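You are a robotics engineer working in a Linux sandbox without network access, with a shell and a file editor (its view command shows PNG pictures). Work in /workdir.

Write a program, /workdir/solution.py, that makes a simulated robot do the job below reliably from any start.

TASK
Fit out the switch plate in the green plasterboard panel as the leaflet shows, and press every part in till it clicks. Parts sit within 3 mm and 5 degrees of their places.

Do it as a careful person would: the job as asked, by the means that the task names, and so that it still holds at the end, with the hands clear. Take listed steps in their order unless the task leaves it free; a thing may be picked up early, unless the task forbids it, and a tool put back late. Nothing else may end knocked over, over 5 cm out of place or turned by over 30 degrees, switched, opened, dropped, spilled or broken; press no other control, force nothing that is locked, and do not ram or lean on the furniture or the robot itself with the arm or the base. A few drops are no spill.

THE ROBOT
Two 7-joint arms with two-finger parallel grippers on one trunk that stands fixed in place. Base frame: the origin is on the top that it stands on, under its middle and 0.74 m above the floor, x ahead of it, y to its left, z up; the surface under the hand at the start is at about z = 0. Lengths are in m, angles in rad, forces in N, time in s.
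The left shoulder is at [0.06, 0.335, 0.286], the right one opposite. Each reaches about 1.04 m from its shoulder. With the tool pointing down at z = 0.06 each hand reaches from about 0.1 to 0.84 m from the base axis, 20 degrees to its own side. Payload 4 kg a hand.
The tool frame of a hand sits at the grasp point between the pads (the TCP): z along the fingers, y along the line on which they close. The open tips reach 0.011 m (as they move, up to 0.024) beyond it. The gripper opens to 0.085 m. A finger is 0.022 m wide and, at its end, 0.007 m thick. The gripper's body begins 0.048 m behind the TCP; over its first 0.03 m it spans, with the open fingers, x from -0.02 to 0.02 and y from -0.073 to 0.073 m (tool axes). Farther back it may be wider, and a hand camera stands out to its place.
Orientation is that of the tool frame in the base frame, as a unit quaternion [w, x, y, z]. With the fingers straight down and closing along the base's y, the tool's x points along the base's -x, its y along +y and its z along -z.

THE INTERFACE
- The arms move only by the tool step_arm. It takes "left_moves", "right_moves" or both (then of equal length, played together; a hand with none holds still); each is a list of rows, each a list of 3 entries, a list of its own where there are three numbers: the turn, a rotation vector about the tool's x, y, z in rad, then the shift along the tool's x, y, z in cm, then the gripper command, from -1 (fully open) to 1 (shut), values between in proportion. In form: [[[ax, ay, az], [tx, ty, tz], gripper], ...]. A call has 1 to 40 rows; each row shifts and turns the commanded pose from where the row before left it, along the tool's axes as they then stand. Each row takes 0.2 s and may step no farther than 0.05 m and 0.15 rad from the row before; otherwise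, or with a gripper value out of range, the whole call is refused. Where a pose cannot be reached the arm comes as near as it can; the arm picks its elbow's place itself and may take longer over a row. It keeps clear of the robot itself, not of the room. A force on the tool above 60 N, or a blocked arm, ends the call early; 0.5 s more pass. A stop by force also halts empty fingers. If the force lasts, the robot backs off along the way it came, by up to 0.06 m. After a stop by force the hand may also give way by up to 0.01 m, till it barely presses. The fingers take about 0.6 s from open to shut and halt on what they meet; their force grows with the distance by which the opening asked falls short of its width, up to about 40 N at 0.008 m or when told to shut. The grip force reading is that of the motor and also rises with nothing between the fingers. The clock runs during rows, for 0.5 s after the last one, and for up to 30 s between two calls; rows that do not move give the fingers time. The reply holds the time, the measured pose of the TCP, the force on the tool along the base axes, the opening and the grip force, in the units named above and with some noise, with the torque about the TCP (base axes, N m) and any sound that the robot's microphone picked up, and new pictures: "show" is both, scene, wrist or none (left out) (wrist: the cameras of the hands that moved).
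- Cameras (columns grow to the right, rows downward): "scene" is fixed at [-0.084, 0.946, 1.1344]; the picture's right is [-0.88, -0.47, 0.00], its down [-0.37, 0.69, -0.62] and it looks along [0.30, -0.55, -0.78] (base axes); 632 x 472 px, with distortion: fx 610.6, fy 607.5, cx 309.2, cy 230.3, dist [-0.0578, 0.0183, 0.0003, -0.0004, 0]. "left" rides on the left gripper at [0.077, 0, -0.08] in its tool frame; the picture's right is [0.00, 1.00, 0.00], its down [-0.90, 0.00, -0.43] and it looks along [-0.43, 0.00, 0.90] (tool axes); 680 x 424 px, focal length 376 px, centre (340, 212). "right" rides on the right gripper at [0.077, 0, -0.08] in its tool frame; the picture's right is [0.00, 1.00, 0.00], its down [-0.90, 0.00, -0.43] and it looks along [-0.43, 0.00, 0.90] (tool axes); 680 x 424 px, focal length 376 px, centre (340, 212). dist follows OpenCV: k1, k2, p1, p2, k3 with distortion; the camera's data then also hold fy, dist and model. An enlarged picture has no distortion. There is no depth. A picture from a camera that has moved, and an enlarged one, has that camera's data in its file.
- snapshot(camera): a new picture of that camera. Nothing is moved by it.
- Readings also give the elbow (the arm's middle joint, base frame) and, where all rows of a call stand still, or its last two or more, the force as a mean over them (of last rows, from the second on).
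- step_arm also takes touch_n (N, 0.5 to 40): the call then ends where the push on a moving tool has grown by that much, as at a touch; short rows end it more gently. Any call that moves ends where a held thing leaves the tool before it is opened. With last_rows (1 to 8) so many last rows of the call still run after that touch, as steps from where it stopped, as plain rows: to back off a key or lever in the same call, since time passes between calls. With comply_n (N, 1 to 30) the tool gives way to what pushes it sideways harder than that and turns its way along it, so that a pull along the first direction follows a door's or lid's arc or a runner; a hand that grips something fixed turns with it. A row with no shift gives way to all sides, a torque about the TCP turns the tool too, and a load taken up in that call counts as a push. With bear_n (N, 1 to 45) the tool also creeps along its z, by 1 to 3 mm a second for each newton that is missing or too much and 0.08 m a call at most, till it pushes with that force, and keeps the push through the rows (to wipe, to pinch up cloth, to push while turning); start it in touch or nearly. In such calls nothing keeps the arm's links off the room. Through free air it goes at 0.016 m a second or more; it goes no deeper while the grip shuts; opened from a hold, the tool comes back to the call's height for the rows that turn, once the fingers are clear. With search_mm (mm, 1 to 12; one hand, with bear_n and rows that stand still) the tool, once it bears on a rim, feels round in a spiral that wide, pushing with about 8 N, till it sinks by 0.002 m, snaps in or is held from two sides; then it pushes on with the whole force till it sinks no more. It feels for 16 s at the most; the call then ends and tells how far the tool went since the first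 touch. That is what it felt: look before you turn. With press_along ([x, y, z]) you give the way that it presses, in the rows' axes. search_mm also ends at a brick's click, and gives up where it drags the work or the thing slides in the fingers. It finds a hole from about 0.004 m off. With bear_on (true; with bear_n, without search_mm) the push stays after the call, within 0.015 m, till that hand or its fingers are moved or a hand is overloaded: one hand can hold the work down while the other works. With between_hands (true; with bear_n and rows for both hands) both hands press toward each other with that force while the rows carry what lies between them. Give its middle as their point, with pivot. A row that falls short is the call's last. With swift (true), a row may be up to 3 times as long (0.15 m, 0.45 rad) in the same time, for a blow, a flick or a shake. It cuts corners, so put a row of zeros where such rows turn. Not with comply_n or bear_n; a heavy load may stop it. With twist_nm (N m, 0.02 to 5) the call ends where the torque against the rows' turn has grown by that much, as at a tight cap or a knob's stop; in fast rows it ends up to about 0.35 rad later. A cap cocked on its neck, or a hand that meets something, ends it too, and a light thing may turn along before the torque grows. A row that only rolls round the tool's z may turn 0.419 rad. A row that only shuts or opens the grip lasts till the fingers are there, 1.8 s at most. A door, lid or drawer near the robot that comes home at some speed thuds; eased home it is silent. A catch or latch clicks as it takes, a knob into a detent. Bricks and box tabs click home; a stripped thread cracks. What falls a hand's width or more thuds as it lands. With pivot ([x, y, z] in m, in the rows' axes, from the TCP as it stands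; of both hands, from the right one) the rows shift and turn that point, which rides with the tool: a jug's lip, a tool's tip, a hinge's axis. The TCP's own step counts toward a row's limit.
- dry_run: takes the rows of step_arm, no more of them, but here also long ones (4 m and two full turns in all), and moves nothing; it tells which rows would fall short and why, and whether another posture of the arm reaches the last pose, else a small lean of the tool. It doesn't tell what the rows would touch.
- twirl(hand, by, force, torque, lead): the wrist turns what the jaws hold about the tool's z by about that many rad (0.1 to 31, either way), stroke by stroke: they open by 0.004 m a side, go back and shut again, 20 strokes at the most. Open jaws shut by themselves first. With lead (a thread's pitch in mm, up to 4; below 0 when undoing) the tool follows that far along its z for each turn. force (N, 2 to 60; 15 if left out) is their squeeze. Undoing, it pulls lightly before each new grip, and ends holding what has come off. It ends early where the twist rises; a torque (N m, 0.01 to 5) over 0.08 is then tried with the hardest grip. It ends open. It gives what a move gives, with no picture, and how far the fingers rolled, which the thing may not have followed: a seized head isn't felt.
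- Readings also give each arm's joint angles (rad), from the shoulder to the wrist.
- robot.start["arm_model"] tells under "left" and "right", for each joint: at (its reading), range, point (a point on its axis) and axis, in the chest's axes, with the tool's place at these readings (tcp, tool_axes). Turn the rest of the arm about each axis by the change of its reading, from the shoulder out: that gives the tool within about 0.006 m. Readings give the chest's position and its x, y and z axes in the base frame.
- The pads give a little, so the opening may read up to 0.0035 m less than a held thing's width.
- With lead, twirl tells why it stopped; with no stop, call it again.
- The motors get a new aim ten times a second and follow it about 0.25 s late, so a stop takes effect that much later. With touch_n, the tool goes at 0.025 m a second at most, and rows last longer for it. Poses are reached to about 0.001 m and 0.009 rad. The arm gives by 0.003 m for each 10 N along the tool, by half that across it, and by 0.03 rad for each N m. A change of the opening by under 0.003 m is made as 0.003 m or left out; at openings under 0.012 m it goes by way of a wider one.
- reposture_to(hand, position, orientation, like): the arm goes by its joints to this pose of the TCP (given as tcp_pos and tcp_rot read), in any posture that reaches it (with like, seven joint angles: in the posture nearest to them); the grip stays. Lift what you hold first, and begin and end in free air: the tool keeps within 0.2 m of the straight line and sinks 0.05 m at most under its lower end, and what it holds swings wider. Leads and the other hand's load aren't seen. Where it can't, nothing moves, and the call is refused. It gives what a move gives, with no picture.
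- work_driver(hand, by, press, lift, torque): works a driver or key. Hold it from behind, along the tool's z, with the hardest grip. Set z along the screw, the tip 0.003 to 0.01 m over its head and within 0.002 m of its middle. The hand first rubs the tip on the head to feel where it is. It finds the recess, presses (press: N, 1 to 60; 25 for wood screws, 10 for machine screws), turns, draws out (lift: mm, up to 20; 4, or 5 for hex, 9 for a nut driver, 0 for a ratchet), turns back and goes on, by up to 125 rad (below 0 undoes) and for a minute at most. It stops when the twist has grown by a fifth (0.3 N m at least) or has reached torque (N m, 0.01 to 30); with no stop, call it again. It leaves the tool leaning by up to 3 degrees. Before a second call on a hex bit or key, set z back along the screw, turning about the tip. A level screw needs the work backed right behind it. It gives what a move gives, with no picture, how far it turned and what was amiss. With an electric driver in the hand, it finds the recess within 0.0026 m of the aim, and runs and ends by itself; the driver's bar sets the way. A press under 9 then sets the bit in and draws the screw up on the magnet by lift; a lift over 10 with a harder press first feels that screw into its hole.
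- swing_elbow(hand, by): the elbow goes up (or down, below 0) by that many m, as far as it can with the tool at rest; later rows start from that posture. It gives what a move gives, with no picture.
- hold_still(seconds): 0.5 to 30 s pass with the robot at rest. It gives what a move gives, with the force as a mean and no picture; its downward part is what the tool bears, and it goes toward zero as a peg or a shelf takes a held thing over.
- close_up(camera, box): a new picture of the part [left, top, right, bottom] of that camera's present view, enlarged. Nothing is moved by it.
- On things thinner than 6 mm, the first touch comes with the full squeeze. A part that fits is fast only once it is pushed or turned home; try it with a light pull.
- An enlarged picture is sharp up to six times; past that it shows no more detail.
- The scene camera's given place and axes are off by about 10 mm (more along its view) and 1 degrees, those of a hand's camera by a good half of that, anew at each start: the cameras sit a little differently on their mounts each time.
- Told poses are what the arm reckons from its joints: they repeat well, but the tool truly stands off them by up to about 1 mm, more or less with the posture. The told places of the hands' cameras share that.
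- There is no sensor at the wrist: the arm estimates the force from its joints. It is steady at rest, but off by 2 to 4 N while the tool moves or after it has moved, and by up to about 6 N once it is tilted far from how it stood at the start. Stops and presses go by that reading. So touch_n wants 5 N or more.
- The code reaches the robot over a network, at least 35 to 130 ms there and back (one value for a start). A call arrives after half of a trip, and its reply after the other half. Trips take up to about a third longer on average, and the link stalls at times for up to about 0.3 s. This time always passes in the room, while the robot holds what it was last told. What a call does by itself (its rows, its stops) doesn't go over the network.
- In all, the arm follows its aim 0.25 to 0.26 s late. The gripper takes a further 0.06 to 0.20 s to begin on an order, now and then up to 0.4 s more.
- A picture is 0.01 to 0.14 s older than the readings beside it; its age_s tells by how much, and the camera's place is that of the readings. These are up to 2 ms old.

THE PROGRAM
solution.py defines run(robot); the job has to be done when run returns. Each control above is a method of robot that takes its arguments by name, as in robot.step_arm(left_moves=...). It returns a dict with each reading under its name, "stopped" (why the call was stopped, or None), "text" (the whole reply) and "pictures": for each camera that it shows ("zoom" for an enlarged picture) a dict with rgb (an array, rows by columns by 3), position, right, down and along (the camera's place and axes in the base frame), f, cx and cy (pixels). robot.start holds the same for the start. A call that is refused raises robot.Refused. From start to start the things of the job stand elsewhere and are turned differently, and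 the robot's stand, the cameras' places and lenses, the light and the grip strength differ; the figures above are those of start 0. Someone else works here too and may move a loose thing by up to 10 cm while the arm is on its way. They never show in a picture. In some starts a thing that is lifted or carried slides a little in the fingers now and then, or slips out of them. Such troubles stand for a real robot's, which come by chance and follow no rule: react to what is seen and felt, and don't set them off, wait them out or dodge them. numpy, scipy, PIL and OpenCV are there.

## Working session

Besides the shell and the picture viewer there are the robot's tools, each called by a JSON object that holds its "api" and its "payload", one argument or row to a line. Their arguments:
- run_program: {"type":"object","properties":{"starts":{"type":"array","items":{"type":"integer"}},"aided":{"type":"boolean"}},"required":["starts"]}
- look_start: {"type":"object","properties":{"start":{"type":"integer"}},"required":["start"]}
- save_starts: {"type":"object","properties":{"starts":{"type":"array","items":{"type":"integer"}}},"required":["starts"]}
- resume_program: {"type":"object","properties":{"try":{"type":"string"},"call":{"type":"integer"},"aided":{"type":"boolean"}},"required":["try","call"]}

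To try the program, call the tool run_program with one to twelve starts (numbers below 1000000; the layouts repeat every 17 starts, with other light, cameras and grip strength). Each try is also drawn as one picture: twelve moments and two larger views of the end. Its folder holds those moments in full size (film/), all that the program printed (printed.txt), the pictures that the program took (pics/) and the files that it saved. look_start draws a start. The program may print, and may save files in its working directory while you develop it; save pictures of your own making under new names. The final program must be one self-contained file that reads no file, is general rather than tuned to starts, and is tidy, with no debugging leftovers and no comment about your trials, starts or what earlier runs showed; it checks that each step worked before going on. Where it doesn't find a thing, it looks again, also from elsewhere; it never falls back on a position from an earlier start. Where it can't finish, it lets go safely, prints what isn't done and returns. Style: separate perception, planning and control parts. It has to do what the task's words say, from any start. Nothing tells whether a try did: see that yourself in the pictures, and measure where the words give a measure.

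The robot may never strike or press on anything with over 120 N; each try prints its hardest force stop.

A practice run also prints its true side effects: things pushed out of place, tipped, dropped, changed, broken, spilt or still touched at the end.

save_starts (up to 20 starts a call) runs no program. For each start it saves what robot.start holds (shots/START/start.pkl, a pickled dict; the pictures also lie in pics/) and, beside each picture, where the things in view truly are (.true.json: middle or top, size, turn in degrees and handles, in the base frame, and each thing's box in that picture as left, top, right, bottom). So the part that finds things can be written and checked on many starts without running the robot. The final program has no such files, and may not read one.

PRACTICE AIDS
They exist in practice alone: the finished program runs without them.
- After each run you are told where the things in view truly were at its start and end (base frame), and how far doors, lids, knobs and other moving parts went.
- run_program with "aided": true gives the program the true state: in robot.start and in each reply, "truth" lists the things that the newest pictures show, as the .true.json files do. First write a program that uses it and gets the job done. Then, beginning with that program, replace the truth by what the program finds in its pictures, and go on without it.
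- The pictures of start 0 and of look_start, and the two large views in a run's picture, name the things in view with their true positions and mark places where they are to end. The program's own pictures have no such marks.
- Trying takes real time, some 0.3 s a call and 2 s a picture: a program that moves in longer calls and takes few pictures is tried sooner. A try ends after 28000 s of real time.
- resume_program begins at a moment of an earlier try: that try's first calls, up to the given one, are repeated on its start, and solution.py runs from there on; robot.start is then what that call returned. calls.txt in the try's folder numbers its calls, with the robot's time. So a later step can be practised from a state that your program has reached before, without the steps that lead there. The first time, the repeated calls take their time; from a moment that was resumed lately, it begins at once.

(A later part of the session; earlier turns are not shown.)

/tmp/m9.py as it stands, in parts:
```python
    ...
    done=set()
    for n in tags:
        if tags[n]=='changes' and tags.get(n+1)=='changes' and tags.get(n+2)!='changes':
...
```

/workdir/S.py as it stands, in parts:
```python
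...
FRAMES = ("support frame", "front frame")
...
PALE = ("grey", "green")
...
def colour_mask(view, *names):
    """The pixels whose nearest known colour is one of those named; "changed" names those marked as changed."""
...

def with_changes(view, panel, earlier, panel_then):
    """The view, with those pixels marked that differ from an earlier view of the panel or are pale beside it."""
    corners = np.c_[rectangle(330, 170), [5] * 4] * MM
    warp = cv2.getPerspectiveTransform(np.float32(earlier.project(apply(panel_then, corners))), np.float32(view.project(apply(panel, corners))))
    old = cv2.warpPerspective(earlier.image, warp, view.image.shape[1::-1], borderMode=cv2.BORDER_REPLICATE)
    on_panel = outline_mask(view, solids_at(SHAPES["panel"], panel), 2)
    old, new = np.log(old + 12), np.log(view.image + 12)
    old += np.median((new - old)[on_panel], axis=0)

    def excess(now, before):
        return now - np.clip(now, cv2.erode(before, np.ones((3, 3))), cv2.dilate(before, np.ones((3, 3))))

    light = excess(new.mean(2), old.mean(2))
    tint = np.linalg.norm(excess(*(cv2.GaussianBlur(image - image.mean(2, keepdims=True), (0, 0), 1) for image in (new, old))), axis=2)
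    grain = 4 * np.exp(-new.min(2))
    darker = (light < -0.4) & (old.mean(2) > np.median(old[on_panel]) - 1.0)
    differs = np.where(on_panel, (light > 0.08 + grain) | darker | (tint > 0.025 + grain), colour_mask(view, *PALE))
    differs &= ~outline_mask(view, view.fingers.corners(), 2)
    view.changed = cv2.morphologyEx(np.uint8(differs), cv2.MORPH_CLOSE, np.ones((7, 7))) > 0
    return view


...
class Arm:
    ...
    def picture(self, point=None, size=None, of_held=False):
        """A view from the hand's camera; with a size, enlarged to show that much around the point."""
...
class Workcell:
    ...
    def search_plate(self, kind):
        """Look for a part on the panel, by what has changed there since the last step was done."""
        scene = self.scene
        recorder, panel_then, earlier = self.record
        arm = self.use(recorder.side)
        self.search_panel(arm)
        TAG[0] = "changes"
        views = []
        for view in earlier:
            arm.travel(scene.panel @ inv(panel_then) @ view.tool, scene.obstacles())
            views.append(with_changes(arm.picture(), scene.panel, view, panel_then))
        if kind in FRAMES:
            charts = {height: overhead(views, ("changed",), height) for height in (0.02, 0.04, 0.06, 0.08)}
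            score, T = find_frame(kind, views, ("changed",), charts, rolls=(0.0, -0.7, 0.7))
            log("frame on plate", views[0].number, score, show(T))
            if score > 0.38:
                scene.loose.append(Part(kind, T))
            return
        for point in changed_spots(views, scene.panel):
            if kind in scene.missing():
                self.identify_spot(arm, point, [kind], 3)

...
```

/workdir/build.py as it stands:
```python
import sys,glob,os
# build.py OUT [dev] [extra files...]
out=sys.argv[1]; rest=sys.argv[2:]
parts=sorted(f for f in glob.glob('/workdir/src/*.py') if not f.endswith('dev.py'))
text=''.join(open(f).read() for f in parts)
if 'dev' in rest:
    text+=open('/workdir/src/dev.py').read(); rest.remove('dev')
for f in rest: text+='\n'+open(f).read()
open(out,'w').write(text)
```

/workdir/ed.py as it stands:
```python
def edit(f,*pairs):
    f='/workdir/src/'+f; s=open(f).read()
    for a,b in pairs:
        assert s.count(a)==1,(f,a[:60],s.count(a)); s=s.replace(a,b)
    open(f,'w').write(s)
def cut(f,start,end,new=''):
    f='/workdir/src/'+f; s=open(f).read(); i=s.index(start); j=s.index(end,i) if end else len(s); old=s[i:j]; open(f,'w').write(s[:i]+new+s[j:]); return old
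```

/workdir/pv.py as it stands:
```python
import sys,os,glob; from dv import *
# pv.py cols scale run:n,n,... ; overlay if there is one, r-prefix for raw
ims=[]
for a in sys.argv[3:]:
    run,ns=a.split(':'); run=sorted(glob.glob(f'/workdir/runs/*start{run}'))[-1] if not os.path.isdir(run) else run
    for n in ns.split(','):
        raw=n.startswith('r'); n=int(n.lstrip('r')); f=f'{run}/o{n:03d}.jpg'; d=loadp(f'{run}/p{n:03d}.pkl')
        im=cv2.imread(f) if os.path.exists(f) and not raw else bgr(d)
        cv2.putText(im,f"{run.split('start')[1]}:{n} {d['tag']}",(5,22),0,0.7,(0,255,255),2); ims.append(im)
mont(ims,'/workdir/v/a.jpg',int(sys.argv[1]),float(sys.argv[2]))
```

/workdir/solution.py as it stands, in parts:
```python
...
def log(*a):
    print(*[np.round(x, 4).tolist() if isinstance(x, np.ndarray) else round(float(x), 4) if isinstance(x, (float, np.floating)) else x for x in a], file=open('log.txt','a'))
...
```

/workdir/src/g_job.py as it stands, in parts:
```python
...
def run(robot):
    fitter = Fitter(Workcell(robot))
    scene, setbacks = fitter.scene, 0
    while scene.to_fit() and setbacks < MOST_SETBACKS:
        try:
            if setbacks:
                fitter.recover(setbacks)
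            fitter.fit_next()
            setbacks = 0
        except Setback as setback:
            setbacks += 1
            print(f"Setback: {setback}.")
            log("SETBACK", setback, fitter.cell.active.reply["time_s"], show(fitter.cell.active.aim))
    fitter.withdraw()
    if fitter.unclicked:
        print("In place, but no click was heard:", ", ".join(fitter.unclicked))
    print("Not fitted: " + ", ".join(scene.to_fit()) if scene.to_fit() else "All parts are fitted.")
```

View /workdir/v/a.jpg

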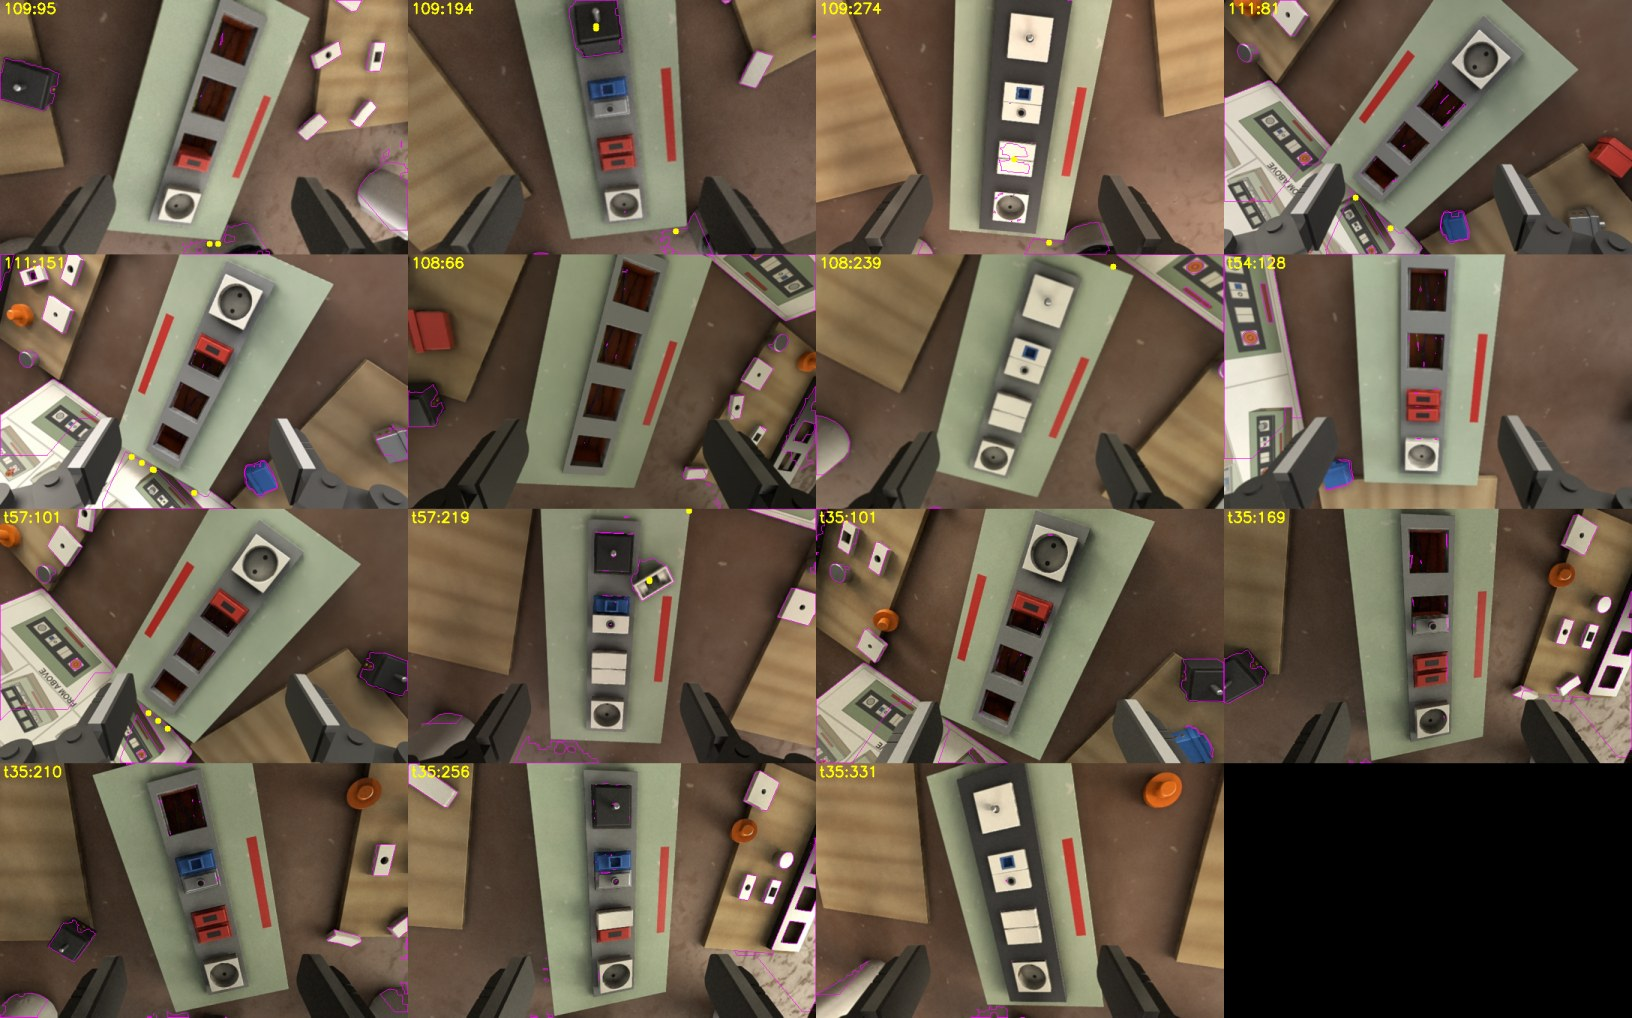

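```bash
cd /workdir && export OMP_NUM_THREADS=1 OPENBLAS_NUM_THREADS=1; python3 - <<'E'
from ed import *
edit('c2_colours.py',('''def with_changes(view, panel, earlier, panel_then):
    """The view, with those pixels marked that differ from an earlier view of the panel or are pale beside it."""''','''def with_changes(view, panel, earlier, panel_then, beside=()):
    """The view, with those pixels marked that differ from an earlier view of the panel or have these colours beside it."""'''),
("(tint > 0.025 + grain), colour_mask(view, *PALE))","(tint > 0.025 + grain), colour_mask(view, *beside))"))
edit('f_looking.py',("with_changes(arm.picture(), scene.panel, view, panel_then))","with_changes(arm.picture(), scene.panel, view, panel_then, PALE * (kind in FRAMES)))"))
E
python3 build.py S.py dev; sed -i 's/for n in tags:/for n in reversed(tags):/' /tmp/m9.py; python3 /tmp/m9.py 020_start109 020_start111 019_start54 019_start57; python3 /tmp/t15.py 2>&1 | tail -n 12 | cut -c1-220
```

```text
020_start109 274 dust stopper [[0.228, 0.079]]
020_start109 194 dimmer [[0.368, 0.026], [0.367, 0.027]]
020_start109 113 switch []
020_start111 511 switch []
020_start111 110 switch []
019_start54 793 aerial module [[0.383, -0.08], [0.384, -0.08]]
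019_start57 730 square-hole cover [[0.406, 0.124], [0.441, 0.179], [0.423, 0.151]]
019_start57 101 switch []
dimmer cover side: Ru4.2(30,60,w45) Rs1.6(0,0,w45)  t4
dimmer cover end: Ru4.2(30,60,w45) Rs1.6(0,0,w45)  t4
dimmer cover down: Rd6.3(30,60,w45) Ru4.4(40,50,w45) Rs1.7(0,0,w45)  t7
dust stopper side: Ru3.5(30,60,w16) Rs1.7(0,0,w16)  t10
dust stopper end: Ru3.4(40,50,w16) Rs1.7(0,0,w16)  t9
dust stopper down: Rd3.6(40,50,w37) Ru3.4(40,50,w16) Rs1.7(0,0,w16)  t15
knob side: Rd1.9(10,10,w30) Ru3.7(30,60,w30) Rs1.3(0,0,w30)  t12
knob end: Ru3.4(40,50,w30) Rs1.3(0,0,w30)  t7
knob down: Rd4.3(50,40,w30) Ru3.8(30,60,w30) Rs1.3(0,0,w30)  t12
019_start54 8 [('aerial module', 156, 'p[389.6 -81.4  62.2] yaw 86.9 z[52.4 -1.9]+0.40')]  Ru3.9(7,60,w22) Ls1.4(0,0,w22)
019_start57 5 [('square-hole cover', 171, 'p[413.6  69.4  70.9] yaw 44.5 z[-0.9  7.2]-0.99')]  Ld7.2(36,50,w45) Ru5.7(30,60,w45) Rs1.9(0,0,w45)
019_start61 7 [('data module', 151, 'p[386.6  16.6  21.9] yaw -22.4 z[-21.8 -52.7]+0.09')]  Lf1.2(0,0,w45) Lu2.1(45,40,w22) Ls1.5(0,0,w45)
```

```bash
cd /workdir && python3 - <<'E'
from ed import *
edit('g_job.py',("""        except Setback as setback:
            setbacks += 1
            print(f"Setback: {setback}.")
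""","""        except (Setback, ValueError) as setback:
            setbacks += 1
            print(f"Setback: {setback}.")
            if not isinstance(setback, Setback): import traceback; log(traceback.format_exc())
"""))
E
python3 build.py solution.py dev && python3 lint.py solution.py | grep -v "unused local"; rm -rf /tmp/src_021; cp -r src /tmp/src_021
```

```text
unused globals ['os']
unused methods/attrs []
unknown attrs ['HALF', 'STEP', 'DIRECTIONS', 'PLAY']
long lines 15
```

{"api": "run_program", "payload": {
  "starts": [101,111,112,113,114,115,116,120,122,127,129,130]
}}

```text
start 101: the program ran to its end; ended at 1537 s after 983 calls; force stops 0; side effects: none; picture: runs/021_start101/film.png
truly, at the start (base frame, m): plasterboard panel middle [0.245, -0.021, 0.03], turned -4.0 degrees; support frame middle [0.41, 0.445, 0.014], turned -29.0 degrees; switch module middle [0.392, 0.224, 0.02], turned 68.0 degrees; rocker middle [0.204, -0.192, 0.009], turned -72.0 degrees; switch module middle [0.195, 0.283, 0.016], turned -177.0 degrees; rocker middle [0.255, -0.295, 0.014], turned -90.0 degrees; aerial module middle [0.436, 0.293, 0.02], turned -62.0 degrees; data module middle [0.498, 0.183, 0.017], turned -77.0 degrees; dimmer module middle [0.285, 0.221, 0.034], turned 12.0 degrees; round hole cover middle [0.328, -0.209, 0.014], turned 104.0 degrees; square hole cover middle [0.31, -0.283, 0.014], turned 18.0 degrees; dimmer cover middle [0.453, -0.231, 0.014], turned -42.0 degrees; front frame middle [0.37, -0.383, 0.016], turned 0.0 degrees; dimmer knob middle [0.515, -0.308, 0.017], turned -151.0 degrees; dust stopper middle [0.378, -0.286, 0.023], turned 136.0 degrees; cover board middle [0.37, -0.315, 0.005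], turned -90.0 degrees
truly, at the end (base frame, m): plasterboard panel middle [0.245, -0.021, 0.03], turned -4.0 degrees; support frame middle [0.245, -0.021, 0.06], turned 176.0 degrees; socket module middle [0.139, -0.014, 0.056], turned -4.0 degrees; switch module middle [0.221, -0.02, 0.053], turned -3.0 degrees; rocker middle [0.199, -0.018, 0.072], turned -4.0 degrees; switch module middle [0.199, -0.018, 0.053], turned 176.0 degrees; rocker middle [0.221, -0.02, 0.072], turned -3.0 degrees; aerial module middle [0.27, -0.023, 0.056], turned -3.0 degrees; data module middle [0.292, -0.024, 0.055], turned -3.0 degrees; dimmer module middle [0.352, -0.028, 0.06], turned -4.0 degrees; round hole cover middle [0.27, -0.023, 0.072], turned 177.0 degrees; square hole cover middle [0.292, -0.024, 0.072], turned -3.0 degrees; dimmer cover middle [0.352, -0.028, 0.072], turned -4.0 degrees; front frame middle [0.245, -0.021, 0.067], turned -4.0 degrees; dimmer knob middle [0.352, -0.028, 0.085], turned -92.0 degrees; dust stopper middle [0.139, -0.014, 0.075], turned 142.0 degrees
All parts are fitted.

start 111: the program ran to its end; ended at 1749 s after 1210 calls; force stops 0; side effects: none; picture: runs/021_start111/film.png
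truly, at the start (base frame, m): plasterboard panel middle [0.397, 0.08, 0.03], turned 8.0 degrees; support frame middle [0.509, 0.482, 0.015], turned -153.0 degrees; socket module middle [0.325, 0.259, 0.03], turned 91.0 degrees; switch module middle [0.244, 0.275, 0.015], turned -168.0 degrees; rocker middle [0.296, -0.137, 0.009], turned -89.0 degrees; switch module middle [0.498, 0.318, 0.02], turned 57.0 degrees; rocker middle [0.161, -0.291, 0.005], turned 25.0 degrees; aerial module middle [0.325, 0.345, 0.02], turned -25.0 degrees; data module middle [0.495, 0.246, 0.02], turned 155.0 degrees; dimmer module middle [0.598, 0.321, 0.03], turned -138.0 degrees; round hole cover middle [0.385, -0.185, 0.014], turned -90.0 degrees; square hole cover middle [0.431, -0.246, 0.014], turned -136.0 degrees; dimmer cover middle [0.465, -0.185, 0.014], turned -90.0 degrees; front frame middle [0.42, -0.333, 0.016], turned 0.0 degrees; dimmer knob middle [0.573, -0.208, 0.017], turned 155.0 degrees; dust stopper middle [0.505, -0.247, 0.023], turned -90.0 degrees
truly, at the end (base frame, m): plasterboard panel middle [0.397, 0.08, 0.03], turned 8.0 degrees; support frame middle [0.397, 0.08, 0.06], turned -172.0 degrees; socket module middle [0.292, 0.066, 0.056], turned 8.0 degrees; switch module middle [0.373, 0.076, 0.053], turned 8.0 degrees; rocker middle [0.351, 0.074, 0.072], turned -172.0 degrees; switch module middle [0.351, 0.073, 0.053], turned -172.0 degrees; rocker middle [0.373, 0.077, 0.072], turned 8.0 degrees; aerial module middle [0.421, 0.083, 0.056], turned 8.0 degrees; data module middle [0.444, 0.086, 0.055], turned -172.0 degrees; dimmer module middle [0.503, 0.094, 0.06], turned 8.0 degrees; round hole cover middle [0.421, 0.083, 0.072], turned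 -172.0 degrees; square hole cover middle [0.444, 0.086, 0.072], turned -172.0 degrees; dimmer cover middle [0.503, 0.094, 0.072], turned -82.0 degrees; front frame middle [0.397, 0.08, 0.067], turned 8.0 degrees; dimmer knob middle [0.503, 0.094, 0.085], turned -50.0 degrees; dust stopper middle [0.292, 0.066, 0.075], turned -35.0 degrees
Setback: the left hand did not arrive (it fell short).
Setback: the aerial module is no longer where it was.
Setback: the data module slipped out of the fingers.
All parts are fitted.

start 112: the program ran to its end; ended at 1599 s after 1085 calls; force stops 0; side effects: none; picture: runs/021_start112/film.png
truly, at the start (base frame, m): plasterboard panel middle [0.281, 0.006, 0.03], turned 88.0 degrees; support frame middle [0.42, 0.395, 0.015], turned 0.0 degrees; socket module middle [0.336, 0.319, 0.03], turned 175.0 degrees; switch module middle [0.415, 0.31, 0.027], turned -90.0 degrees; rocker middle [0.296, -0.253, 0.014], turned 99.0 degrees; switch module middle [0.366, 0.229, 0.02], turned 129.0 degrees; rocker middle [0.305, -0.295, 0.014], turned -90.0 degrees; aerial module middle [0.484, 0.313, 0.02], turned 0.0 degrees; data module middle [0.433, 0.217, 0.02], turned 133.0 degrees; dimmer module middle [0.241, 0.319, 0.03], turned -42.0 degrees; round hole cover middle [0.289, -0.199, 0.014], turned -94.0 degrees; square hole cover middle [0.4, -0.278, 0.014], turned 1.0 degrees; dimmer cover middle [0.586, -0.26, 0.012], turned -43.0 degrees; front frame middle [0.365, -0.441, 0.015], turned -30.0 degrees; dimmer knob middle [0.52, -0.203, 0.017], turned 37.0 degrees; dust stopper middle [0.388, -0.211, 0.023], turned -132.0 degrees
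truly, at the end (base frame, m): plasterboard panel middle [0.207, -0.009, 0.03], turned 89.0 degrees; support frame middle [0.207, -0.009, 0.06], turned 89.0 degrees; socket module middle [0.205, -0.115, 0.056], turned 89.0 degrees; switch module middle [0.206, -0.055, 0.053], turned -91.0 degrees; rocker middle [0.206, -0.055, 0.072], turned 89.0 degrees; switch module middle [0.207, -0.033, 0.053], turned -91.0 degrees; rocker middle [0.207, -0.033, 0.072], turned -91.0 degrees; aerial module middle [0.208, 0.016, 0.056], turned 89.0 degrees; data module middle [0.208, 0.038, 0.055], turned -91.0 degrees; dimmer module middle [0.209, 0.098, 0.06], turned -91.0 degrees; round hole cover middle [0.207, 0.016, 0.072], turned -91.0 degrees; square hole cover middle [0.208, 0.038, 0.072], turned 89.0 degrees; dimmer cover middle [0.209, 0.098, 0.072], turned 179.0 degrees; front frame middle [0.207, -0.009, 0.067], turned 89.0 degrees; dimmer knob middle [0.209, 0.098, 0.085], turned 37.0 degrees; dust stopper middle [0.205, -0.115, 0.075], turned -82.0 degrees
Setback: the left hand did not arrive (it fell short).
Setback: the panel is no longer where it was.
Setback: the rocker did not click.
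All parts are fitted.

start 113: the program ran to its end; ended at 1727 s after 1204 calls; force stops 0; side effects: none; picture: runs/021_start113/film.png
truly, at the start (base frame, m): plasterboard panel middle [0.294, 0.001, 0.03], turned -8.0 degrees; support frame middle [0.341, 0.432, 0.01], turned -3.0 degrees; socket module middle [0.569, 0.378, 0.03], turned -115.0 degrees; switch module middle [0.446, 0.287, 0.02], turned -9.0 degrees; rocker middle [0.498, -0.188, 0.011], turned 76.0 degrees; switch module middle [0.416, 0.18, 0.015], turned -88.0 degrees; rocker middle [0.2, -0.296, 0.005], turned -6.0 degrees; aerial module middle [0.534, 0.189, 0.019], turned -165.0 degrees; data module middle [0.564, 0.242, 0.02], turned -99.0 degrees; dimmer module middle [0.381, 0.322, 0.034], turned -176.0 degrees; round hole cover middle [0.578, -0.284, 0.014], turned -67.0 degrees; square hole cover middle [0.376, -0.303, 0.014], turned -81.0 degrees; dimmer cover middle [0.391, -0.213, 0.014], turned -42.0 degrees; front frame middle [0.42, -0.383, 0.016], turned 0.0 degrees; dimmer knob middle [0.54, -0.235, 0.017], turned -90.0 degrees; dust stopper middle [0.48, -0.262, 0.023], turned -23.0 degrees
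truly, at the end (base frame, m): plasterboard panel middle [0.294, 0.0, 0.03], turned -8.0 degrees; support frame middle [0.294, 0.0, 0.06], turned 172.0 degrees; socket module middle [0.189, 0.014, 0.056], turned 172.0 degrees; switch module middle [0.248, 0.006, 0.053], turned -7.0 degrees; rocker middle [0.248, 0.007, 0.072], turned -7.0 degrees; rocker middle [0.27, 0.004, 0.072], turned -7.0 degrees; aerial module middle [0.318, -0.003, 0.056], turned -7.0 degrees; data module middle [0.341, -0.006, 0.055], turned -7.0 degrees; dimmer module middle [0.4, -0.014, 0.06], turned 172.0 degrees; round hole cover middle [0.318, -0.003, 0.072], turned -7.0 degrees; square hole cover middle [0.341, -0.006, 0.072], turned 173.0 degrees; dimmer cover middle [0.4, -0.014, 0.072], turned -8.0 degrees; front frame middle [0.294, 0.0, 0.067], turned -8.0 degrees; dimmer knob middle [0.4, -0.014, 0.085], turned 76.0 degrees; dust stopper middle [0.189, 0.014, 0.075], turned 35.0 degrees; module board middle [0.408, 0.312, 0.005], turned -91.0 degrees
Setback: the support frame slipped out of the fingers.
Setback: the aerial module slipped out of the fingers.
Setback: the rocker slipped out of the fingers.
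All parts are fitted.

start 114: the program ran to its end; ended at 1557 s after 1063 calls; force stops 0; side effects: none; picture: runs/021_start114/film.png
truly, at the start (base frame, m): plasterboard panel middle [0.293, 0.057, 0.03], turned -154.0 degrees; support frame middle [0.537, 0.462, 0.015], turned -167.0 degrees; socket module middle [0.297, 0.378, 0.03], turned -92.0 degrees; switch module middle [0.437, 0.356, 0.02], turned -18.0 degrees; rocker middle [0.276, -0.174, 0.014], turned -45.0 degrees; switch module middle [0.44, 0.288, 0.02], turned -22.0 degrees; rocker middle [0.296, -0.254, 0.014], turned -86.0 degrees; aerial module middle [0.548, 0.337, 0.02], turned 16.0 degrees; data module middle [0.521, 0.24, 0.014], turned -100.0 degrees; dimmer module middle [0.28, 0.304, 0.034], turned -74.0 degrees; round hole cover middle [0.342, -0.172, 0.014], turned -6.0 degrees; square hole cover middle [0.376, -0.249, 0.014], turned -86.0 degrees; dimmer cover middle [0.453, -0.231, 0.014], turned 3.0 degrees; front frame middle [0.405, -0.384, 0.016], turned -163.0 degrees; dimmer knob middle [0.395, -0.196, 0.017], turned -162.0 degrees; dust stopper middle [0.557, -0.266, 0.023], turned 98.0 degrees
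truly, at the end (base frame, m): plasterboard panel middle [0.294, 0.057, 0.03], turned -154.0 degrees; support frame middle [0.294, 0.057, 0.06], turned 26.0 degrees; socket module middle [0.389, 0.104, 0.056], turned -154.0 degrees; switch module middle [0.316, 0.068, 0.053], turned -154.0 degrees; rocker middle [0.336, 0.078, 0.072], turned 27.0 degrees; switch module middle [0.336, 0.078, 0.053], turned -154.0 degrees; rocker middle [0.316, 0.068, 0.072], turned 26.0 degrees; aerial module middle [0.272, 0.047, 0.056], turned 27.0 degrees; data module middle [0.252, 0.036, 0.056], turned 26.0 degrees; dimmer module middle [0.198, 0.01, 0.06], turned -154.0 degrees; round hole cover middle [0.272, 0.047, 0.072], turned 26.0 degrees; square hole cover middle [0.252, 0.037, 0.072], turned -154.0 degrees; dimmer cover middle [0.198, 0.01, 0.072], turned 26.0 degrees; front frame middle [0.294, 0.057, 0.067], turned -154.0 degrees; dimmer knob middle [0.198, 0.01, 0.085], turned -135.0 degrees; dust stopper middle [0.389, 0.104, 0.075], turned 153.0 degrees
Setback: the left hand did not arrive (it fell short).
All parts are fitted.

start 115: the program ran to its end; ended at 518 s after 444 calls; force stops 0; side effects: none; picture: runs/021_start115/film.png
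truly, at the start (base frame, m): plasterboard panel middle [0.345, 0.105, 0.03], turned 0.0 degrees; support frame middle [0.362, 0.491, 0.014], turned 164.0 degrees; socket module middle [0.303, 0.354, 0.03], turned -36.0 degrees; switch module middle [0.497, 0.232, 0.016], turned -78.0 degrees; rocker middle [0.285, -0.224, 0.014], turned -85.0 degrees; switch module middle [0.44, 0.304, 0.02], turned -92.0 degrees; rocker middle [0.273, -0.291, 0.014], turned 28.0 degrees; aerial module middle [0.47, 0.37, 0.02], turned -149.0 degrees; data module middle [0.334, 0.282, 0.02], turned 151.0 degrees; dimmer module middle [0.261, 0.276, 0.034], turned 16.0 degrees; round hole cover middle [0.333, -0.223, 0.014], turned 1.0 degrees; square hole cover middle [0.37, -0.278, 0.014], turned -85.0 degrees; dimmer cover middle [0.511, -0.212, 0.014], turned 180.0 degrees; front frame middle [0.412, -0.363, 0.016], turned 5.0 degrees; dimmer knob middle [0.434, -0.273, 0.017], turned -114.0 degrees; dust stopper middle [0.576, -0.278, 0.019], turned 94.0 degrees
truly, at the end (base frame, m): plasterboard panel middle [0.345, 0.105, 0.03], turned 0.0 degrees; support frame middle [0.362, 0.491, 0.014], turned 164.0 degrees; socket module middle [0.303, 0.354, 0.03], turned -36.0 degrees; switch module middle [0.497, 0.232, 0.016], turned -78.0 degrees; rocker middle [0.285, -0.224, 0.014], turned -85.0 degrees; switch module middle [0.44, 0.304, 0.02], turned -92.0 degrees; rocker middle [0.273, -0.291, 0.014], turned 28.0 degrees; aerial module middle [0.47, 0.37, 0.02], turned -149.0 degrees; data module middle [0.334, 0.282, 0.02], turned 151.0 degrees; dimmer module middle [0.261, 0.276, 0.034], turned 16.0 degrees; round hole cover middle [0.333, -0.223, 0.014], turned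 1.0 degrees; square hole cover middle [0.37, -0.278, 0.014], turned -85.0 degrees; dimmer cover middle [0.511, -0.212, 0.014], turned 180.0 degrees; front frame middle [0.412, -0.363, 0.016], turned 5.0 degrees; dimmer knob middle [0.434, -0.273, 0.017], turned -114.0 degrees; dust stopper middle [0.576, -0.278, 0.019], turned 94.0 degrees
Setback: the panel is not to be seen.
Setback: the panel is not to be seen.
Setback: the panel is not to be seen.
Setback: the panel is not to be seen.
Setback: the panel is not to be seen.
Setback: the panel is not to be seen.
Setback: the panel is not to be seen.
Setback: the panel is not to be seen.
Setback: the panel is not to be seen.
Setback: the panel is not to be seen.
Setback: the panel is not to be seen.
Setback: the panel is not to be seen.
Not fitted: support frame, socket, switch, switch, aerial module, data module, dimmer, rocker, rocker, round-hole cover, square-hole cover, dimmer cover, front frame, dust stopper, knob

start 116: the program ran to its end; ended at 1558 s after 1084 calls; force stops 0; side effects: none; picture: runs/021_start116/film.png
truly, at the start (base frame, m): plasterboard panel middle [0.345, 0.05, 0.03], turned -153.0 degrees; support frame middle [0.331, 0.488, 0.014], turned 21.0 degrees; socket module middle [0.534, 0.251, 0.03], turned -52.0 degrees; switch module middle [0.585, 0.433, 0.018], turned -9.0 degrees; rocker middle [0.368, -0.138, 0.01], turned 88.0 degrees; switch module middle [0.597, 0.347, 0.015], turned 10.0 degrees; rocker middle [0.255, -0.245, 0.012], turned -106.0 degrees; aerial module middle [0.247, 0.301, 0.017], turned 174.0 degrees; data module middle [0.531, 0.335, 0.02], turned 152.0 degrees; dimmer module middle [0.315, 0.283, 0.034], turned -90.0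 degrees; round hole cover middle [0.526, -0.147, 0.014], turned 161.0 degrees; square hole cover middle [0.44, -0.152, 0.014], turned -11.0 degrees; front frame middle [0.435, -0.365, 0.016], turned 165.0 degrees; dimmer knob middle [0.562, -0.208, 0.017], turned -112.0 degrees; dust stopper middle [0.448, -0.245, 0.023], turned 93.0 degrees; module board middle [0.42, 0.365, 0.005], turned -90.0 degrees
truly, at the end (base frame, m): plasterboard panel middle [0.345, 0.051, 0.03], turned -153.0 degrees; support frame middle [0.345, 0.051, 0.06], turned -153.0 degrees; socket module middle [0.439, 0.1, 0.056], turned 27.0 degrees; rocker middle [0.386, 0.072, 0.072], turned -153.0 degrees; switch module middle [0.367, 0.061, 0.053], turned 27.0 degrees; rocker middle [0.366, 0.062, 0.072], turned 27.0 degrees; aerial module middle [0.324, 0.039, 0.056], turned 28.0 degrees; data module middle [0.304, 0.029, 0.055], turned 27.0 degrees; dimmer module middle [0.25, 0.002, 0.06], turned -153.0 degrees; round hole cover middle [0.323, 0.039, 0.072], turned 28.0 degrees; square hole cover middle [0.303, 0.029, 0.072], turned 27.0 degrees; dimmer cover middle [0.25, 0.002, 0.072], turned -63.0 degrees; front frame middle [0.345, 0.051, 0.067], turned -153.0 degrees; dimmer knob middle [0.25, 0.002, 0.085], turned -142.0 degrees; dust stopper middle [0.439, 0.1, 0.075], turned 133.0 degrees; module board middle [0.42, 0.365, 0.005], turned -90.0 degrees
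Setback: the aerial module is no longer where it was.
All parts are fitted.

start 120: the program ran to its end; ended at 1763 s after 1157 calls; force stops 0; side effects: none; picture: runs/021_start120/film.png
truly, at the start (base frame, m): plasterboard panel middle [0.296, 0.018, 0.03], turned 13.0 degrees; support frame middle [0.378, 0.432, 0.015], turned 15.0 degrees; socket module middle [0.227, 0.326, 0.03], turned 17.0 degrees; switch module middle [0.397, 0.305, 0.02], turned 28.0 degrees; rocker middle [0.209, -0.203, 0.01], turned -15.0 degrees; switch module middle [0.327, 0.231, 0.02], turned 51.0 degrees; rocker middle [0.236, -0.293, 0.014], turned 44.0 degrees; aerial module middle [0.545, 0.275, 0.016], turned 14.0 degrees; data module middle [0.299, 0.296, 0.02], turned -25.0 degrees; dimmer module middle [0.215, 0.233, 0.034], turned 38.0 degrees; round hole cover middle [0.335, -0.235, 0.014], turned -90.0 degrees; square hole cover middle [0.335, -0.295, 0.014], turned -90.0 degrees; dimmer cover middle [0.485, -0.199, 0.014], turned 83.0 degrees; front frame middle [0.37, -0.383, 0.016], turned 0.0 degrees; dimmer knob middle [0.394, -0.289, 0.017], turned -78.0 degrees; dust stopper middle [0.422, -0.187, 0.02], turned -172.0 degrees
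truly, at the end (base frame, m): plasterboard panel middle [0.296, 0.018, 0.03], turned 13.0 degrees; support frame middle [0.296, 0.018, 0.06], turned -167.0 degrees; socket module middle [0.192, -0.007, 0.056], turned 14.0 degrees; switch module middle [0.25, 0.007, 0.053], turned 13.0 degrees; rocker middle [0.25, 0.007, 0.072], turned -167.0 degrees; switch module middle [0.272, 0.012, 0.053], turned 13.0 degrees; rocker middle [0.272, 0.013, 0.072], turned -167.0 degrees; aerial module middle [0.319, 0.024, 0.056], turned 14.0 degrees; data module middle [0.341, 0.029, 0.055], turned -166.0 degrees; dimmer module middle [0.399, 0.043, 0.06], turned 14.0 degrees; round hole cover middle [0.319, 0.024, 0.072], turned -166.0 degrees; square hole cover middle [0.341, 0.029, 0.072], turned -166.0 degrees; dimmer cover middle [0.399, 0.043, 0.072], turned -76.0 degrees; front frame middle [0.296, 0.018, 0.067], turned 14.0 degrees; dimmer knob middle [0.399, 0.043, 0.085], turned -51.0 degrees; dust stopper middle [0.192, -0.007, 0.075], turned -139.0 degrees
Setback: the data module is no longer where it was.
Setback: the left hand did not arrive (it fell short).
All parts are fitted.

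start 122: the program ran to its end; ended at 1577 s after 1072 calls; force stops 0; side effects: none; picture: runs/021_start122/film.png
truly, at the start (base frame, m): plasterboard panel middle [0.385, -0.054, 0.03], turned -93.0 degrees; support frame middle [0.42, 0.345, 0.015], turned 0.0 degrees; socket module middle [0.284, 0.237, 0.03], turned 168.0 degrees; switch module middle [0.38, 0.272, 0.02], turned -45.0 degrees; rocker middle [0.316, -0.437, 0.014], turned -69.0 degrees; switch module middle [0.45, 0.163, 0.02], turned -72.0 degrees; rocker middle [0.235, -0.347, 0.009], turned 128.0 degrees; aerial module middle [0.473, 0.245, 0.02], turned 30.0 degrees; data module middle [0.541, 0.127, 0.014], turned -72.0 degrees; dimmer module middle [0.552, 0.266, 0.034], turned 110.0 degrees; round hole cover middle [0.385, -0.285, 0.014], turned -90.0 degrees; square hole cover middle [0.446, -0.337, 0.014], turned 82.0 degrees; dimmer cover middle [0.31, -0.347, 0.014], turned -159.0 degrees; front frame middle [0.515, -0.466, 0.014], turned -176.0 degrees; dimmer knob middle [0.486, -0.276, 0.017], turned -66.0 degrees; dust stopper middle [0.505, -0.347, 0.023], turned -90.0 degrees
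truly, at the end (base frame, m): plasterboard panel middle [0.385, -0.054, 0.03], turned -93.0 degrees; support frame middle [0.385, -0.054, 0.06], turned -93.0 degrees; socket module middle [0.39, 0.052, 0.056], turned 87.0 degrees; switch module middle [0.388, -0.008, 0.053], turned -93.0 degrees; rocker middle [0.388, -0.008, 0.072], turned 87.0 degrees; switch module middle [0.387, -0.03, 0.053], turned -93.0 degrees; rocker middle [0.387, -0.03, 0.072], turned 88.0 degrees; aerial module middle [0.385, -0.079, 0.056], turned -93.0 degrees; data module middle [0.384, -0.101, 0.055], turned 87.0 degrees; dimmer module middle [0.38, -0.161, 0.06], turned 87.0 degrees; round hole cover middle [0.384, -0.079, 0.072], turned -93.0 degrees; square hole cover middle [0.383, -0.101, 0.072], turned -93.0 degrees; dimmer cover middle [0.38, -0.161, 0.072], turned 177.0 degrees; front frame middle [0.385, -0.054, 0.067], turned -93.0 degrees; dimmer knob middle [0.38, -0.161, 0.085], turned -24.0 degrees; dust stopper middle [0.39, 0.052, 0.075], turned -19.0 degrees
Setback: the rocker did not click.
All parts are fitted.

start 127: the program ran to its end; ended at 1500 s after 1020 calls; force stops 0; side effects: none; picture: runs/021_start127/film.png
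truly, at the start (base frame, m): plasterboard panel middle [0.309, 0.035, 0.03], turned 8.0 degrees; support frame middle [0.36, 0.465, 0.015], turned 9.0 degrees; socket module middle [0.305, 0.372, 0.03], turned -87.0 degrees; switch module middle [0.256, 0.294, 0.019], turned 113.0 degrees; rocker middle [0.252, -0.19, 0.011], turned 54.0 degrees; switch module middle [0.413, 0.251, 0.017], turned -99.0 degrees; rocker middle [0.254, -0.305, 0.011], turned 156.0 degrees; aerial module middle [0.476, 0.386, 0.02], turned 132.0 degrees; data module middle [0.358, 0.297, 0.02], turned 170.0 degrees; dimmer module middle [0.588, 0.331, 0.03], turned -5.0 degrees; round hole cover middle [0.342, -0.307, 0.014], turned 63.0 degrees; square hole cover middle [0.414, -0.252, 0.014], turned 147.0 degrees; dimmer cover middle [0.377, -0.186, 0.014], turned 73.0 degrees; front frame middle [0.409, -0.395, 0.014], turned -178.0 degrees; dimmer knob middle [0.475, -0.317, 0.017], turned 156.0 degrees; dust stopper middle [0.566, -0.258, 0.023], turned -16.0 degrees
truly, at the end (base frame, m): plasterboard panel middle [0.309, 0.035, 0.03], turned 8.0 degrees; support frame middle [0.309, 0.035, 0.06], turned -172.0 degrees; socket module middle [0.203, 0.021, 0.056], turned -173.0 degrees; switch module middle [0.285, 0.031, 0.053], turned 7.0 degrees; rocker middle [0.263, 0.029, 0.072], turned -173.0 degrees; switch module middle [0.263, 0.028, 0.053], turned 7.0 degrees; rocker middle [0.285, 0.031, 0.072], turned -173.0 degrees; aerial module middle [0.333, 0.037, 0.056], turned 8.0 degrees; data module middle [0.355, 0.04, 0.055], turned -172.0 degrees; dimmer module middle [0.414, 0.049, 0.06], turned -172.0 degrees; round hole cover middle [0.333, 0.038, 0.072],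 turned 8.0 degrees; square hole cover middle [0.355, 0.041, 0.072], turned -173.0 degrees; dimmer cover middle [0.414, 0.049, 0.072], turned 8.0 degrees; front frame middle [0.309, 0.035, 0.067], turned -173.0 degrees; dimmer knob middle [0.414, 0.049, 0.085], turned 178.0 degrees; dust stopper middle [0.203, 0.021, 0.075], turned 52.0 degrees
Setback: the rocker did not click.
All parts are fitted.

start 129: the program ran to its end; ended at 1688 s after 1110 calls; force stops 0; side effects: none; picture: runs/021_start129/film.png
truly, at the start (base frame, m): plasterboard panel middle [0.281, 0.006, 0.03], turned 88.0 degrees; support frame middle [0.42, 0.395, 0.015], turned 0.0 degrees; socket module middle [0.336, 0.319, 0.03], turned 175.0 degrees; switch module middle [0.415, 0.31, 0.027], turned -90.0 degrees; rocker middle [0.296, -0.253, 0.014], turned 99.0 degrees; switch module middle [0.366, 0.229, 0.02], turned 129.0 degrees; rocker middle [0.305, -0.295, 0.014], turned -90.0 degrees; aerial module middle [0.484, 0.313, 0.02], turned 0.0 degrees; data module middle [0.433, 0.217, 0.02], turned 133.0 degrees; dimmer module middle [0.241, 0.319, 0.03], turned -42.0 degrees; round hole cover middle [0.289, -0.199, 0.014], turned -94.0 degrees; square hole cover middle [0.4, -0.278, 0.014], turned 1.0 degrees; dimmer cover middle [0.586, -0.26, 0.012], turned -43.0 degrees; front frame middle [0.365, -0.441, 0.015], turned -30.0 degrees; dimmer knob middle [0.52, -0.203, 0.017], turned 37.0 degrees; dust stopper middle [0.388, -0.211, 0.023], turned -132.0 degrees
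truly, at the end (base frame, m): plasterboard panel middle [0.281, 0.006, 0.03], turned 88.0 degrees; support frame middle [0.281, 0.006, 0.06], turned -92.0 degrees; socket module middle [0.277, -0.101, 0.056], turned 88.0 degrees; switch module middle [0.28, -0.041, 0.053], turned -92.0 degrees; rocker middle [0.279, -0.041, 0.072], turned 88.0 degrees; switch module middle [0.28, -0.018, 0.053], turned 88.0 degrees; rocker middle [0.28, -0.018, 0.072], turned -93.0 degrees; aerial module middle [0.282, 0.03, 0.056], turned 88.0 degrees; data module middle [0.283, 0.053, 0.055], turned -92.0 degrees; dimmer module middle [0.285, 0.112, 0.06], turned -92.0 degrees; round hole cover middle [0.282, 0.03, 0.072], turned -92.0 degrees; square hole cover middle [0.283, 0.053, 0.072], turned 88.0 degrees; dimmer cover middle [0.285, 0.112, 0.072], turned 178.0 degrees; front frame middle [0.281, 0.006, 0.067], turned 88.0 degrees; dimmer knob middle [0.285, 0.112, 0.085], turned 136.0 degrees; dust stopper middle [0.277, -0.101, 0.075], turned -108.0 degrees
Setback: the aerial module slipped out of the fingers.
All parts are fitted.

start 130: the program ran to its end; ended at 1644 s after 1167 calls; force stops 0; side effects: none; picture: runs/021_start130/film.png
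truly, at the start (base frame, m): plasterboard panel middle [0.294, 0.001, 0.03], turned -8.0 degrees; support frame middle [0.341, 0.432, 0.01], turned -3.0 degrees; socket module middle [0.569, 0.378, 0.03], turned -115.0 degrees; switch module middle [0.446, 0.287, 0.02], turned -9.0 degrees; rocker middle [0.498, -0.188, 0.011], turned 76.0 degrees; switch module middle [0.416, 0.18, 0.015], turned -88.0 degrees; rocker middle [0.2, -0.296, 0.005], turned -6.0 degrees; aerial module middle [0.534, 0.189, 0.019], turned -165.0 degrees; data module middle [0.564, 0.242, 0.02], turned -99.0 degrees; dimmer module middle [0.381, 0.322, 0.034], turned -176.0 degrees; round hole cover middle [0.578, -0.284, 0.014], turned -67.0 degrees; square hole cover middle [0.376, -0.303, 0.014], turned -81.0 degrees; dimmer cover middle [0.391, -0.213, 0.014], turned -42.0 degrees; front frame middle [0.42, -0.383, 0.016], turned 0.0 degrees; dimmer knob middle [0.54, -0.235, 0.017], turned -90.0 degrees; dust stopper middle [0.48, -0.262, 0.023], turned -23.0 degrees
truly, at the end (base frame, m): plasterboard panel middle [0.295, 0.0, 0.03], turned -8.0 degrees; socket module middle [0.189, 0.014, 0.056], turned 172.0 degrees; rocker middle [0.248, 0.006, 0.072], turned -7.0 degrees; rocker middle [0.271, 0.004, 0.072], turned -7.0 degrees; aerial module middle [0.319, -0.003, 0.056], turned -7.0 degrees; data module middle [0.341, -0.006, 0.055], turned -7.0 degrees; dimmer module middle [0.4, -0.014, 0.06], turned 172.0 degrees; round hole cover middle [0.319, -0.003, 0.072], turned -7.0 degrees; square hole cover middle [0.341, -0.006, 0.072], turned 172.0 degrees; dimmer cover middle [0.4, -0.014, 0.072], turned 82.0 degrees; front frame middle [0.295, 0.0, 0.067], turned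 -8.0 degrees; dimmer knob middle [0.4, -0.014, 0.085], turned -39.0 degrees; dust stopper middle [0.189, 0.014, 0.075], turned 38.0 degrees; module board middle [0.408, 0.312, 0.005], turned -91.0 degrees; cover board middle [0.42, -0.315, 0.005], turned -90.0 degrees
Setback: the aerial module slipped out of the fingers.
Setback: the knob is no longer where it was.
All parts are fitted.
```

```bash
cd /workdir && export OMP_NUM_THREADS=1 OPENBLAS_NUM_THREADS=1; head -n 4 runs/021_start115/log.txt | cut -c1-200; python3 pv.py 3 0.65 115:r1,r2,r4; for s in 111 112 114 120; do echo == $s; grep -B4 -A2 "did not arrive" runs/021_start$s/log.txt | cut -c1-190; done; echo; grep -h "approach\|reposture\|SEARCHED\|Traceback" runs/021*/log.txt | cut -c1-170
```

```text
==== STEP 0 support frame 0.0
calibrated right [-0.004, -0.0028, 0.0019, -0.0003, -0.0017, 0.0063] [0.8, 0.6, 1.2, 0.8, 1.2] p[345.7 105.5  60. ] yaw -0.4 z[0. 0.]+1.00
SETBACK the panel is not to be seen 71.0 p[461.8  31.6 314.2] yaw -60.0 z[ 12.5 -21.6]-0.90
SETBACK the panel is not to be seen 111.1 p[454.2  26.  314.7] yaw -45.0 z[ 17.6 -17.6]-0.90
== 111
==== STEP 0 support frame 0.0
calibrated right [-0.0, -0.0018, 0.0015, 0.0037, 0.0057, 0.0039] [1.3, 0.9, 0.3, 0.8, 1.0] p[396.9  80.   60. ] yaw 7.9 z[0. 0.]+1.00
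SETBACK the left hand did not arrive (it fell short) 52.5 p[362.3  97.9 317.3] yaw -30.3 z[ 21.6 -12.9]-0.90
calibrated left [-0.0027, 0.0039, -0.0011, 0.0045, 0.0019, -0.0114] [0.8, 1.4, 1.7, 0.6, 1.3, 0.9] p[397.1  80.6  60. ] yaw 7.4 z[0. 0.]+1.00
leaflet p[590.  50.   0.] yaw 0.0 z[0. 0.]+1.00
== 112
==== STEP 0 support frame 0.0
calibrated right [-0.0002, 0.0007, 0.0006, 0.0006, 0.001, 0.0077] [0.6, 0.8, 0.6, 0.5, 0.5, 0.9] p[281.5   5.4  60. ] yaw 88.1 z[0. 0.]+1.00
SETBACK the left hand did not arrive (it fell short) 62.8 p[259.3  36.2 312.6] yaw -60.3 z[ 12.3 -21.6]-0.90
calibrated left [0.0025, 0.0013, 0.0019, 0.0023, -0.0082, 0.0009] [0.5, 0.6, 1.2, 0.7, 0.8] p[281.5   5.2  60. ] yaw 87.9 z[0. 0.]+1.00
leaflet p[590.   0.   0.] yaw 0.0 z[0. 0.]+1.00
== 114
hover 78 0.87 [0.2, 0.3, -0.1] lean 29 w 0.0446 0.005
held 79 0.839 turn [0.2, 1.2, -0.2] shift [-0.85, 0.2, 0.93]
held 80 0.8218 turn [0.1, 0.2, -0.1] shift [0.34, -0.08, -0.42]
  set down [0.2, -0.1, -0.7]
SETBACK the left hand did not arrive (it fell short) 503.9 p[298.1 581.2 266.3] yaw 45.8 z[-0.2 -0.3]-1.00
==== STEP 2 switch 509.5
measured switch 82 210 p[489.6 -45.3  25. ] yaw 45.4 z[-0.6  0.2]+1.00 0.5
== 120
  press right from 1.2 to 0.0 load 33 ['snap']
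    call 753 step_arm 1192.4 stopped in row 6 (right hand): the held thing left the tool; the comma 
CHECK dimmer 180 0.6387 p[ 0.4  0.  -0.8] yaw 0.2 z[-2.3 -1.5]+1.00
==== STEP 7 rocker 1201.2
SETBACK the left hand did not arrive (it fell short) 1214.2 p[ 241.6 -308.5  125. ] yaw -74.8 z[0.3 0.5]-1.00
==== STEP 7 rocker 1220.4
measured rocker 183 135 p[ 235.9 -293.2    9.7] yaw -135.7 z[ 0.4 -0.5]+1.00 1.4

  reposture right False [2.107, -0.707, 1.457, 1.792, 0.705, 1.471, 2.375]
  reposture left False [-2.365, -0.826, -1.742, 1.435, -0.422, 1.299, -1.051]
  approach None [0.8705, 0.4505, -0.2626]
  SEARCHED [0.03, -0.73, 12.74] 2.2 time_s: 784.0
  approach None [-0.3521, 1.0016, 0.4149]
  approach None [-0.195, 0.6102, 1.6052]
  approach None [-0.5669, -0.2992, 1.6972]
  approach None [-0.476, 0.9643, 0.6093]
  SEARCHED [-0.53, 0.28, 10.82] 2.5 time_s: 515.6
  reposture left False [1.639, 1.244, 2.037, 2.388, 2.325, -1.414, -2.848]
  approach None [-0.4498, -1.0775, -0.1752]
  SEARCHED [-0.95, -0.13, 10.51] 2.6 time_s: 665.2
  approach None [0.4675, 0.81, 0.6785]
  approach None [-0.283, 0.6251, 0.8457]
  SEARCHED [-0.86, 0.98, 10.78] 1.8 time_s: 1120.6
  reposture left True [0.859, 0.983, -0.824, 1.236, 0.442, 1.051, 2.068]
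  SEARCHED [-1.35, -0.53, 0.22] 0.2 time_s: 1410.2
  approach None [-1.2571, -0.1975, 0.0476]
  SEARCHED [0.61, 0.29, 11.74] 3.8 time_s: 789.8
  approach None [-0.1551, 0.8197, 1.1315]
  approach None [0.1726, 1.0369, 0.7696]
  approach None [-0.9748, -0.5373, 0.9584]
  approach None [-1.2754, 0.0195, -0.1584]
  approach None [0.7789, -0.4478, 0.8796]
  approach None [-0.1158, -0.9477, -0.3308]
  approach None [-0.1987, -1.0624, 0.2052]
  SEARCHED [-0.5, 0.1, 10.31] 1.9 time_s: 726.8
  approach None [-0.5676, 0.0773, 0.9555]
  SEARCHED [0.77, -0.49, 12.28] 0.7 time_s: 930.0
  approach None [-0.4566, 0.6654, 0.6751]
  approach None [0.5369, -0.0503, 0.8589]
  approach None [-0.0342, 0.0943, 1.2864]
  approach None [0.3271, -0.7699, 0.5757]
  approach None [0.8014, -0.3859, 0.5832]
  approach None [0.3554, 0.3144, 0.9201]
  SEARCHED [2.48, 1.09, 11.29] -1.5 time_s: 567.8
  approach None [-0.3604, -0.0778, 0.9615]
  SEARCHED [2.31, 0.39, 11.53] 1.8 time_s: 965.7
  SEARCHED [1.59, -0.28, -1.22] 0.2 time_s: 1216.2
  approach None [-0.8236, -0.9124, 0.8623]
  SEARCHED [-0.25, -0.33, 12.02] 1.0 time_s: 492.9
  SEARCHED [0.16, 0.11, 11.39] 3.2 time_s: 627.2
  SEARCHED [1.04, -1.72, 18.97] -0.3 time_s: 833.3
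  approach None [0.5847, -0.6661, 0.6215]
  approach None [-0.7761, 0.1748, 0.7915]
  approach None [0.0916, -0.8286, 0.5965]
  approach None [-0.6743, 1.1994, 0.7526]
  SEARCHED [-0.84, 0.46, 12.11] 1.8 time_s: 861.8
  reposture left False [-2.459, -0.569, -1.66, 2.323, -0.613, 1.133, -1.131]
  approach None [-0.7476, -1.1687, 0.0511]
  approach None [-0.5903, -0.207, 0.9328]
  approach None [0.2084, -0.9515, 0.3167]
  approach None [-1.0386, -0.4013, -0.2897]
  approach None [0.8419, -0.4921, 0.2486]
  approach None [-0.173, -0.2808, 0.9775]
  approach None [-0.7342, 0.7959, -0.0746]
  SEARCHED [1.32, 0.09, 0.71] 0.9 time_s: 1058.3
  approach None [1.0387, 0.9395, -0.3783]
  reposture left False [-2.372, -0.794, -1.792, 1.435, -0.372, 1.285, -1.089]
  SEARCHED [-0.52, 0.04, 11.7] 1.3 time_s: 669.5
  approach None [-0.5412, 0.8225, 0.8315]
  approach None [0.2684, 0.5718, 0.7802]
  approach None [-0.9206, 0.9365, -0.4506]
  approach None [-0.919, -0.2101, 1.1443]
  approach None [-0.8903, -0.6047, 0.3336]
  approach None [0.3782, 0.4307, 1.1583]
  approach None [-0.4617, 0.512, 0.7446]
  approach None [-0.0949, -0.19, 0.9906]
  approach None [-1.1919, -0.1666, 0.3526]
  SEARCHED [0.86, 0.08, -0.12] -1.8 time_s: 1313.7
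  approach None [0.8851, 0.3107, 0.637]
  approach None [0.5884, -0.779, 0.3002]
  SEARCHED [-0.48, -0.59, 11.76] 2.8 time_s: 528.0
  SEARCHED [-0.79, 0.29, 11.14] 1.9 time_s: 987.4
  approach None [0.1939, -0.6583, 0.8456]
  approach None [0.7826, 0.4281, -0.7224]
  SEARCHED [-1.25, -0.65, -0.12] 1.5 time_s: 1223.0
  approach None [0.3052, 0.1958, 0.9324]
  approach None [-0.9928, 0.278, -0.6696]
```

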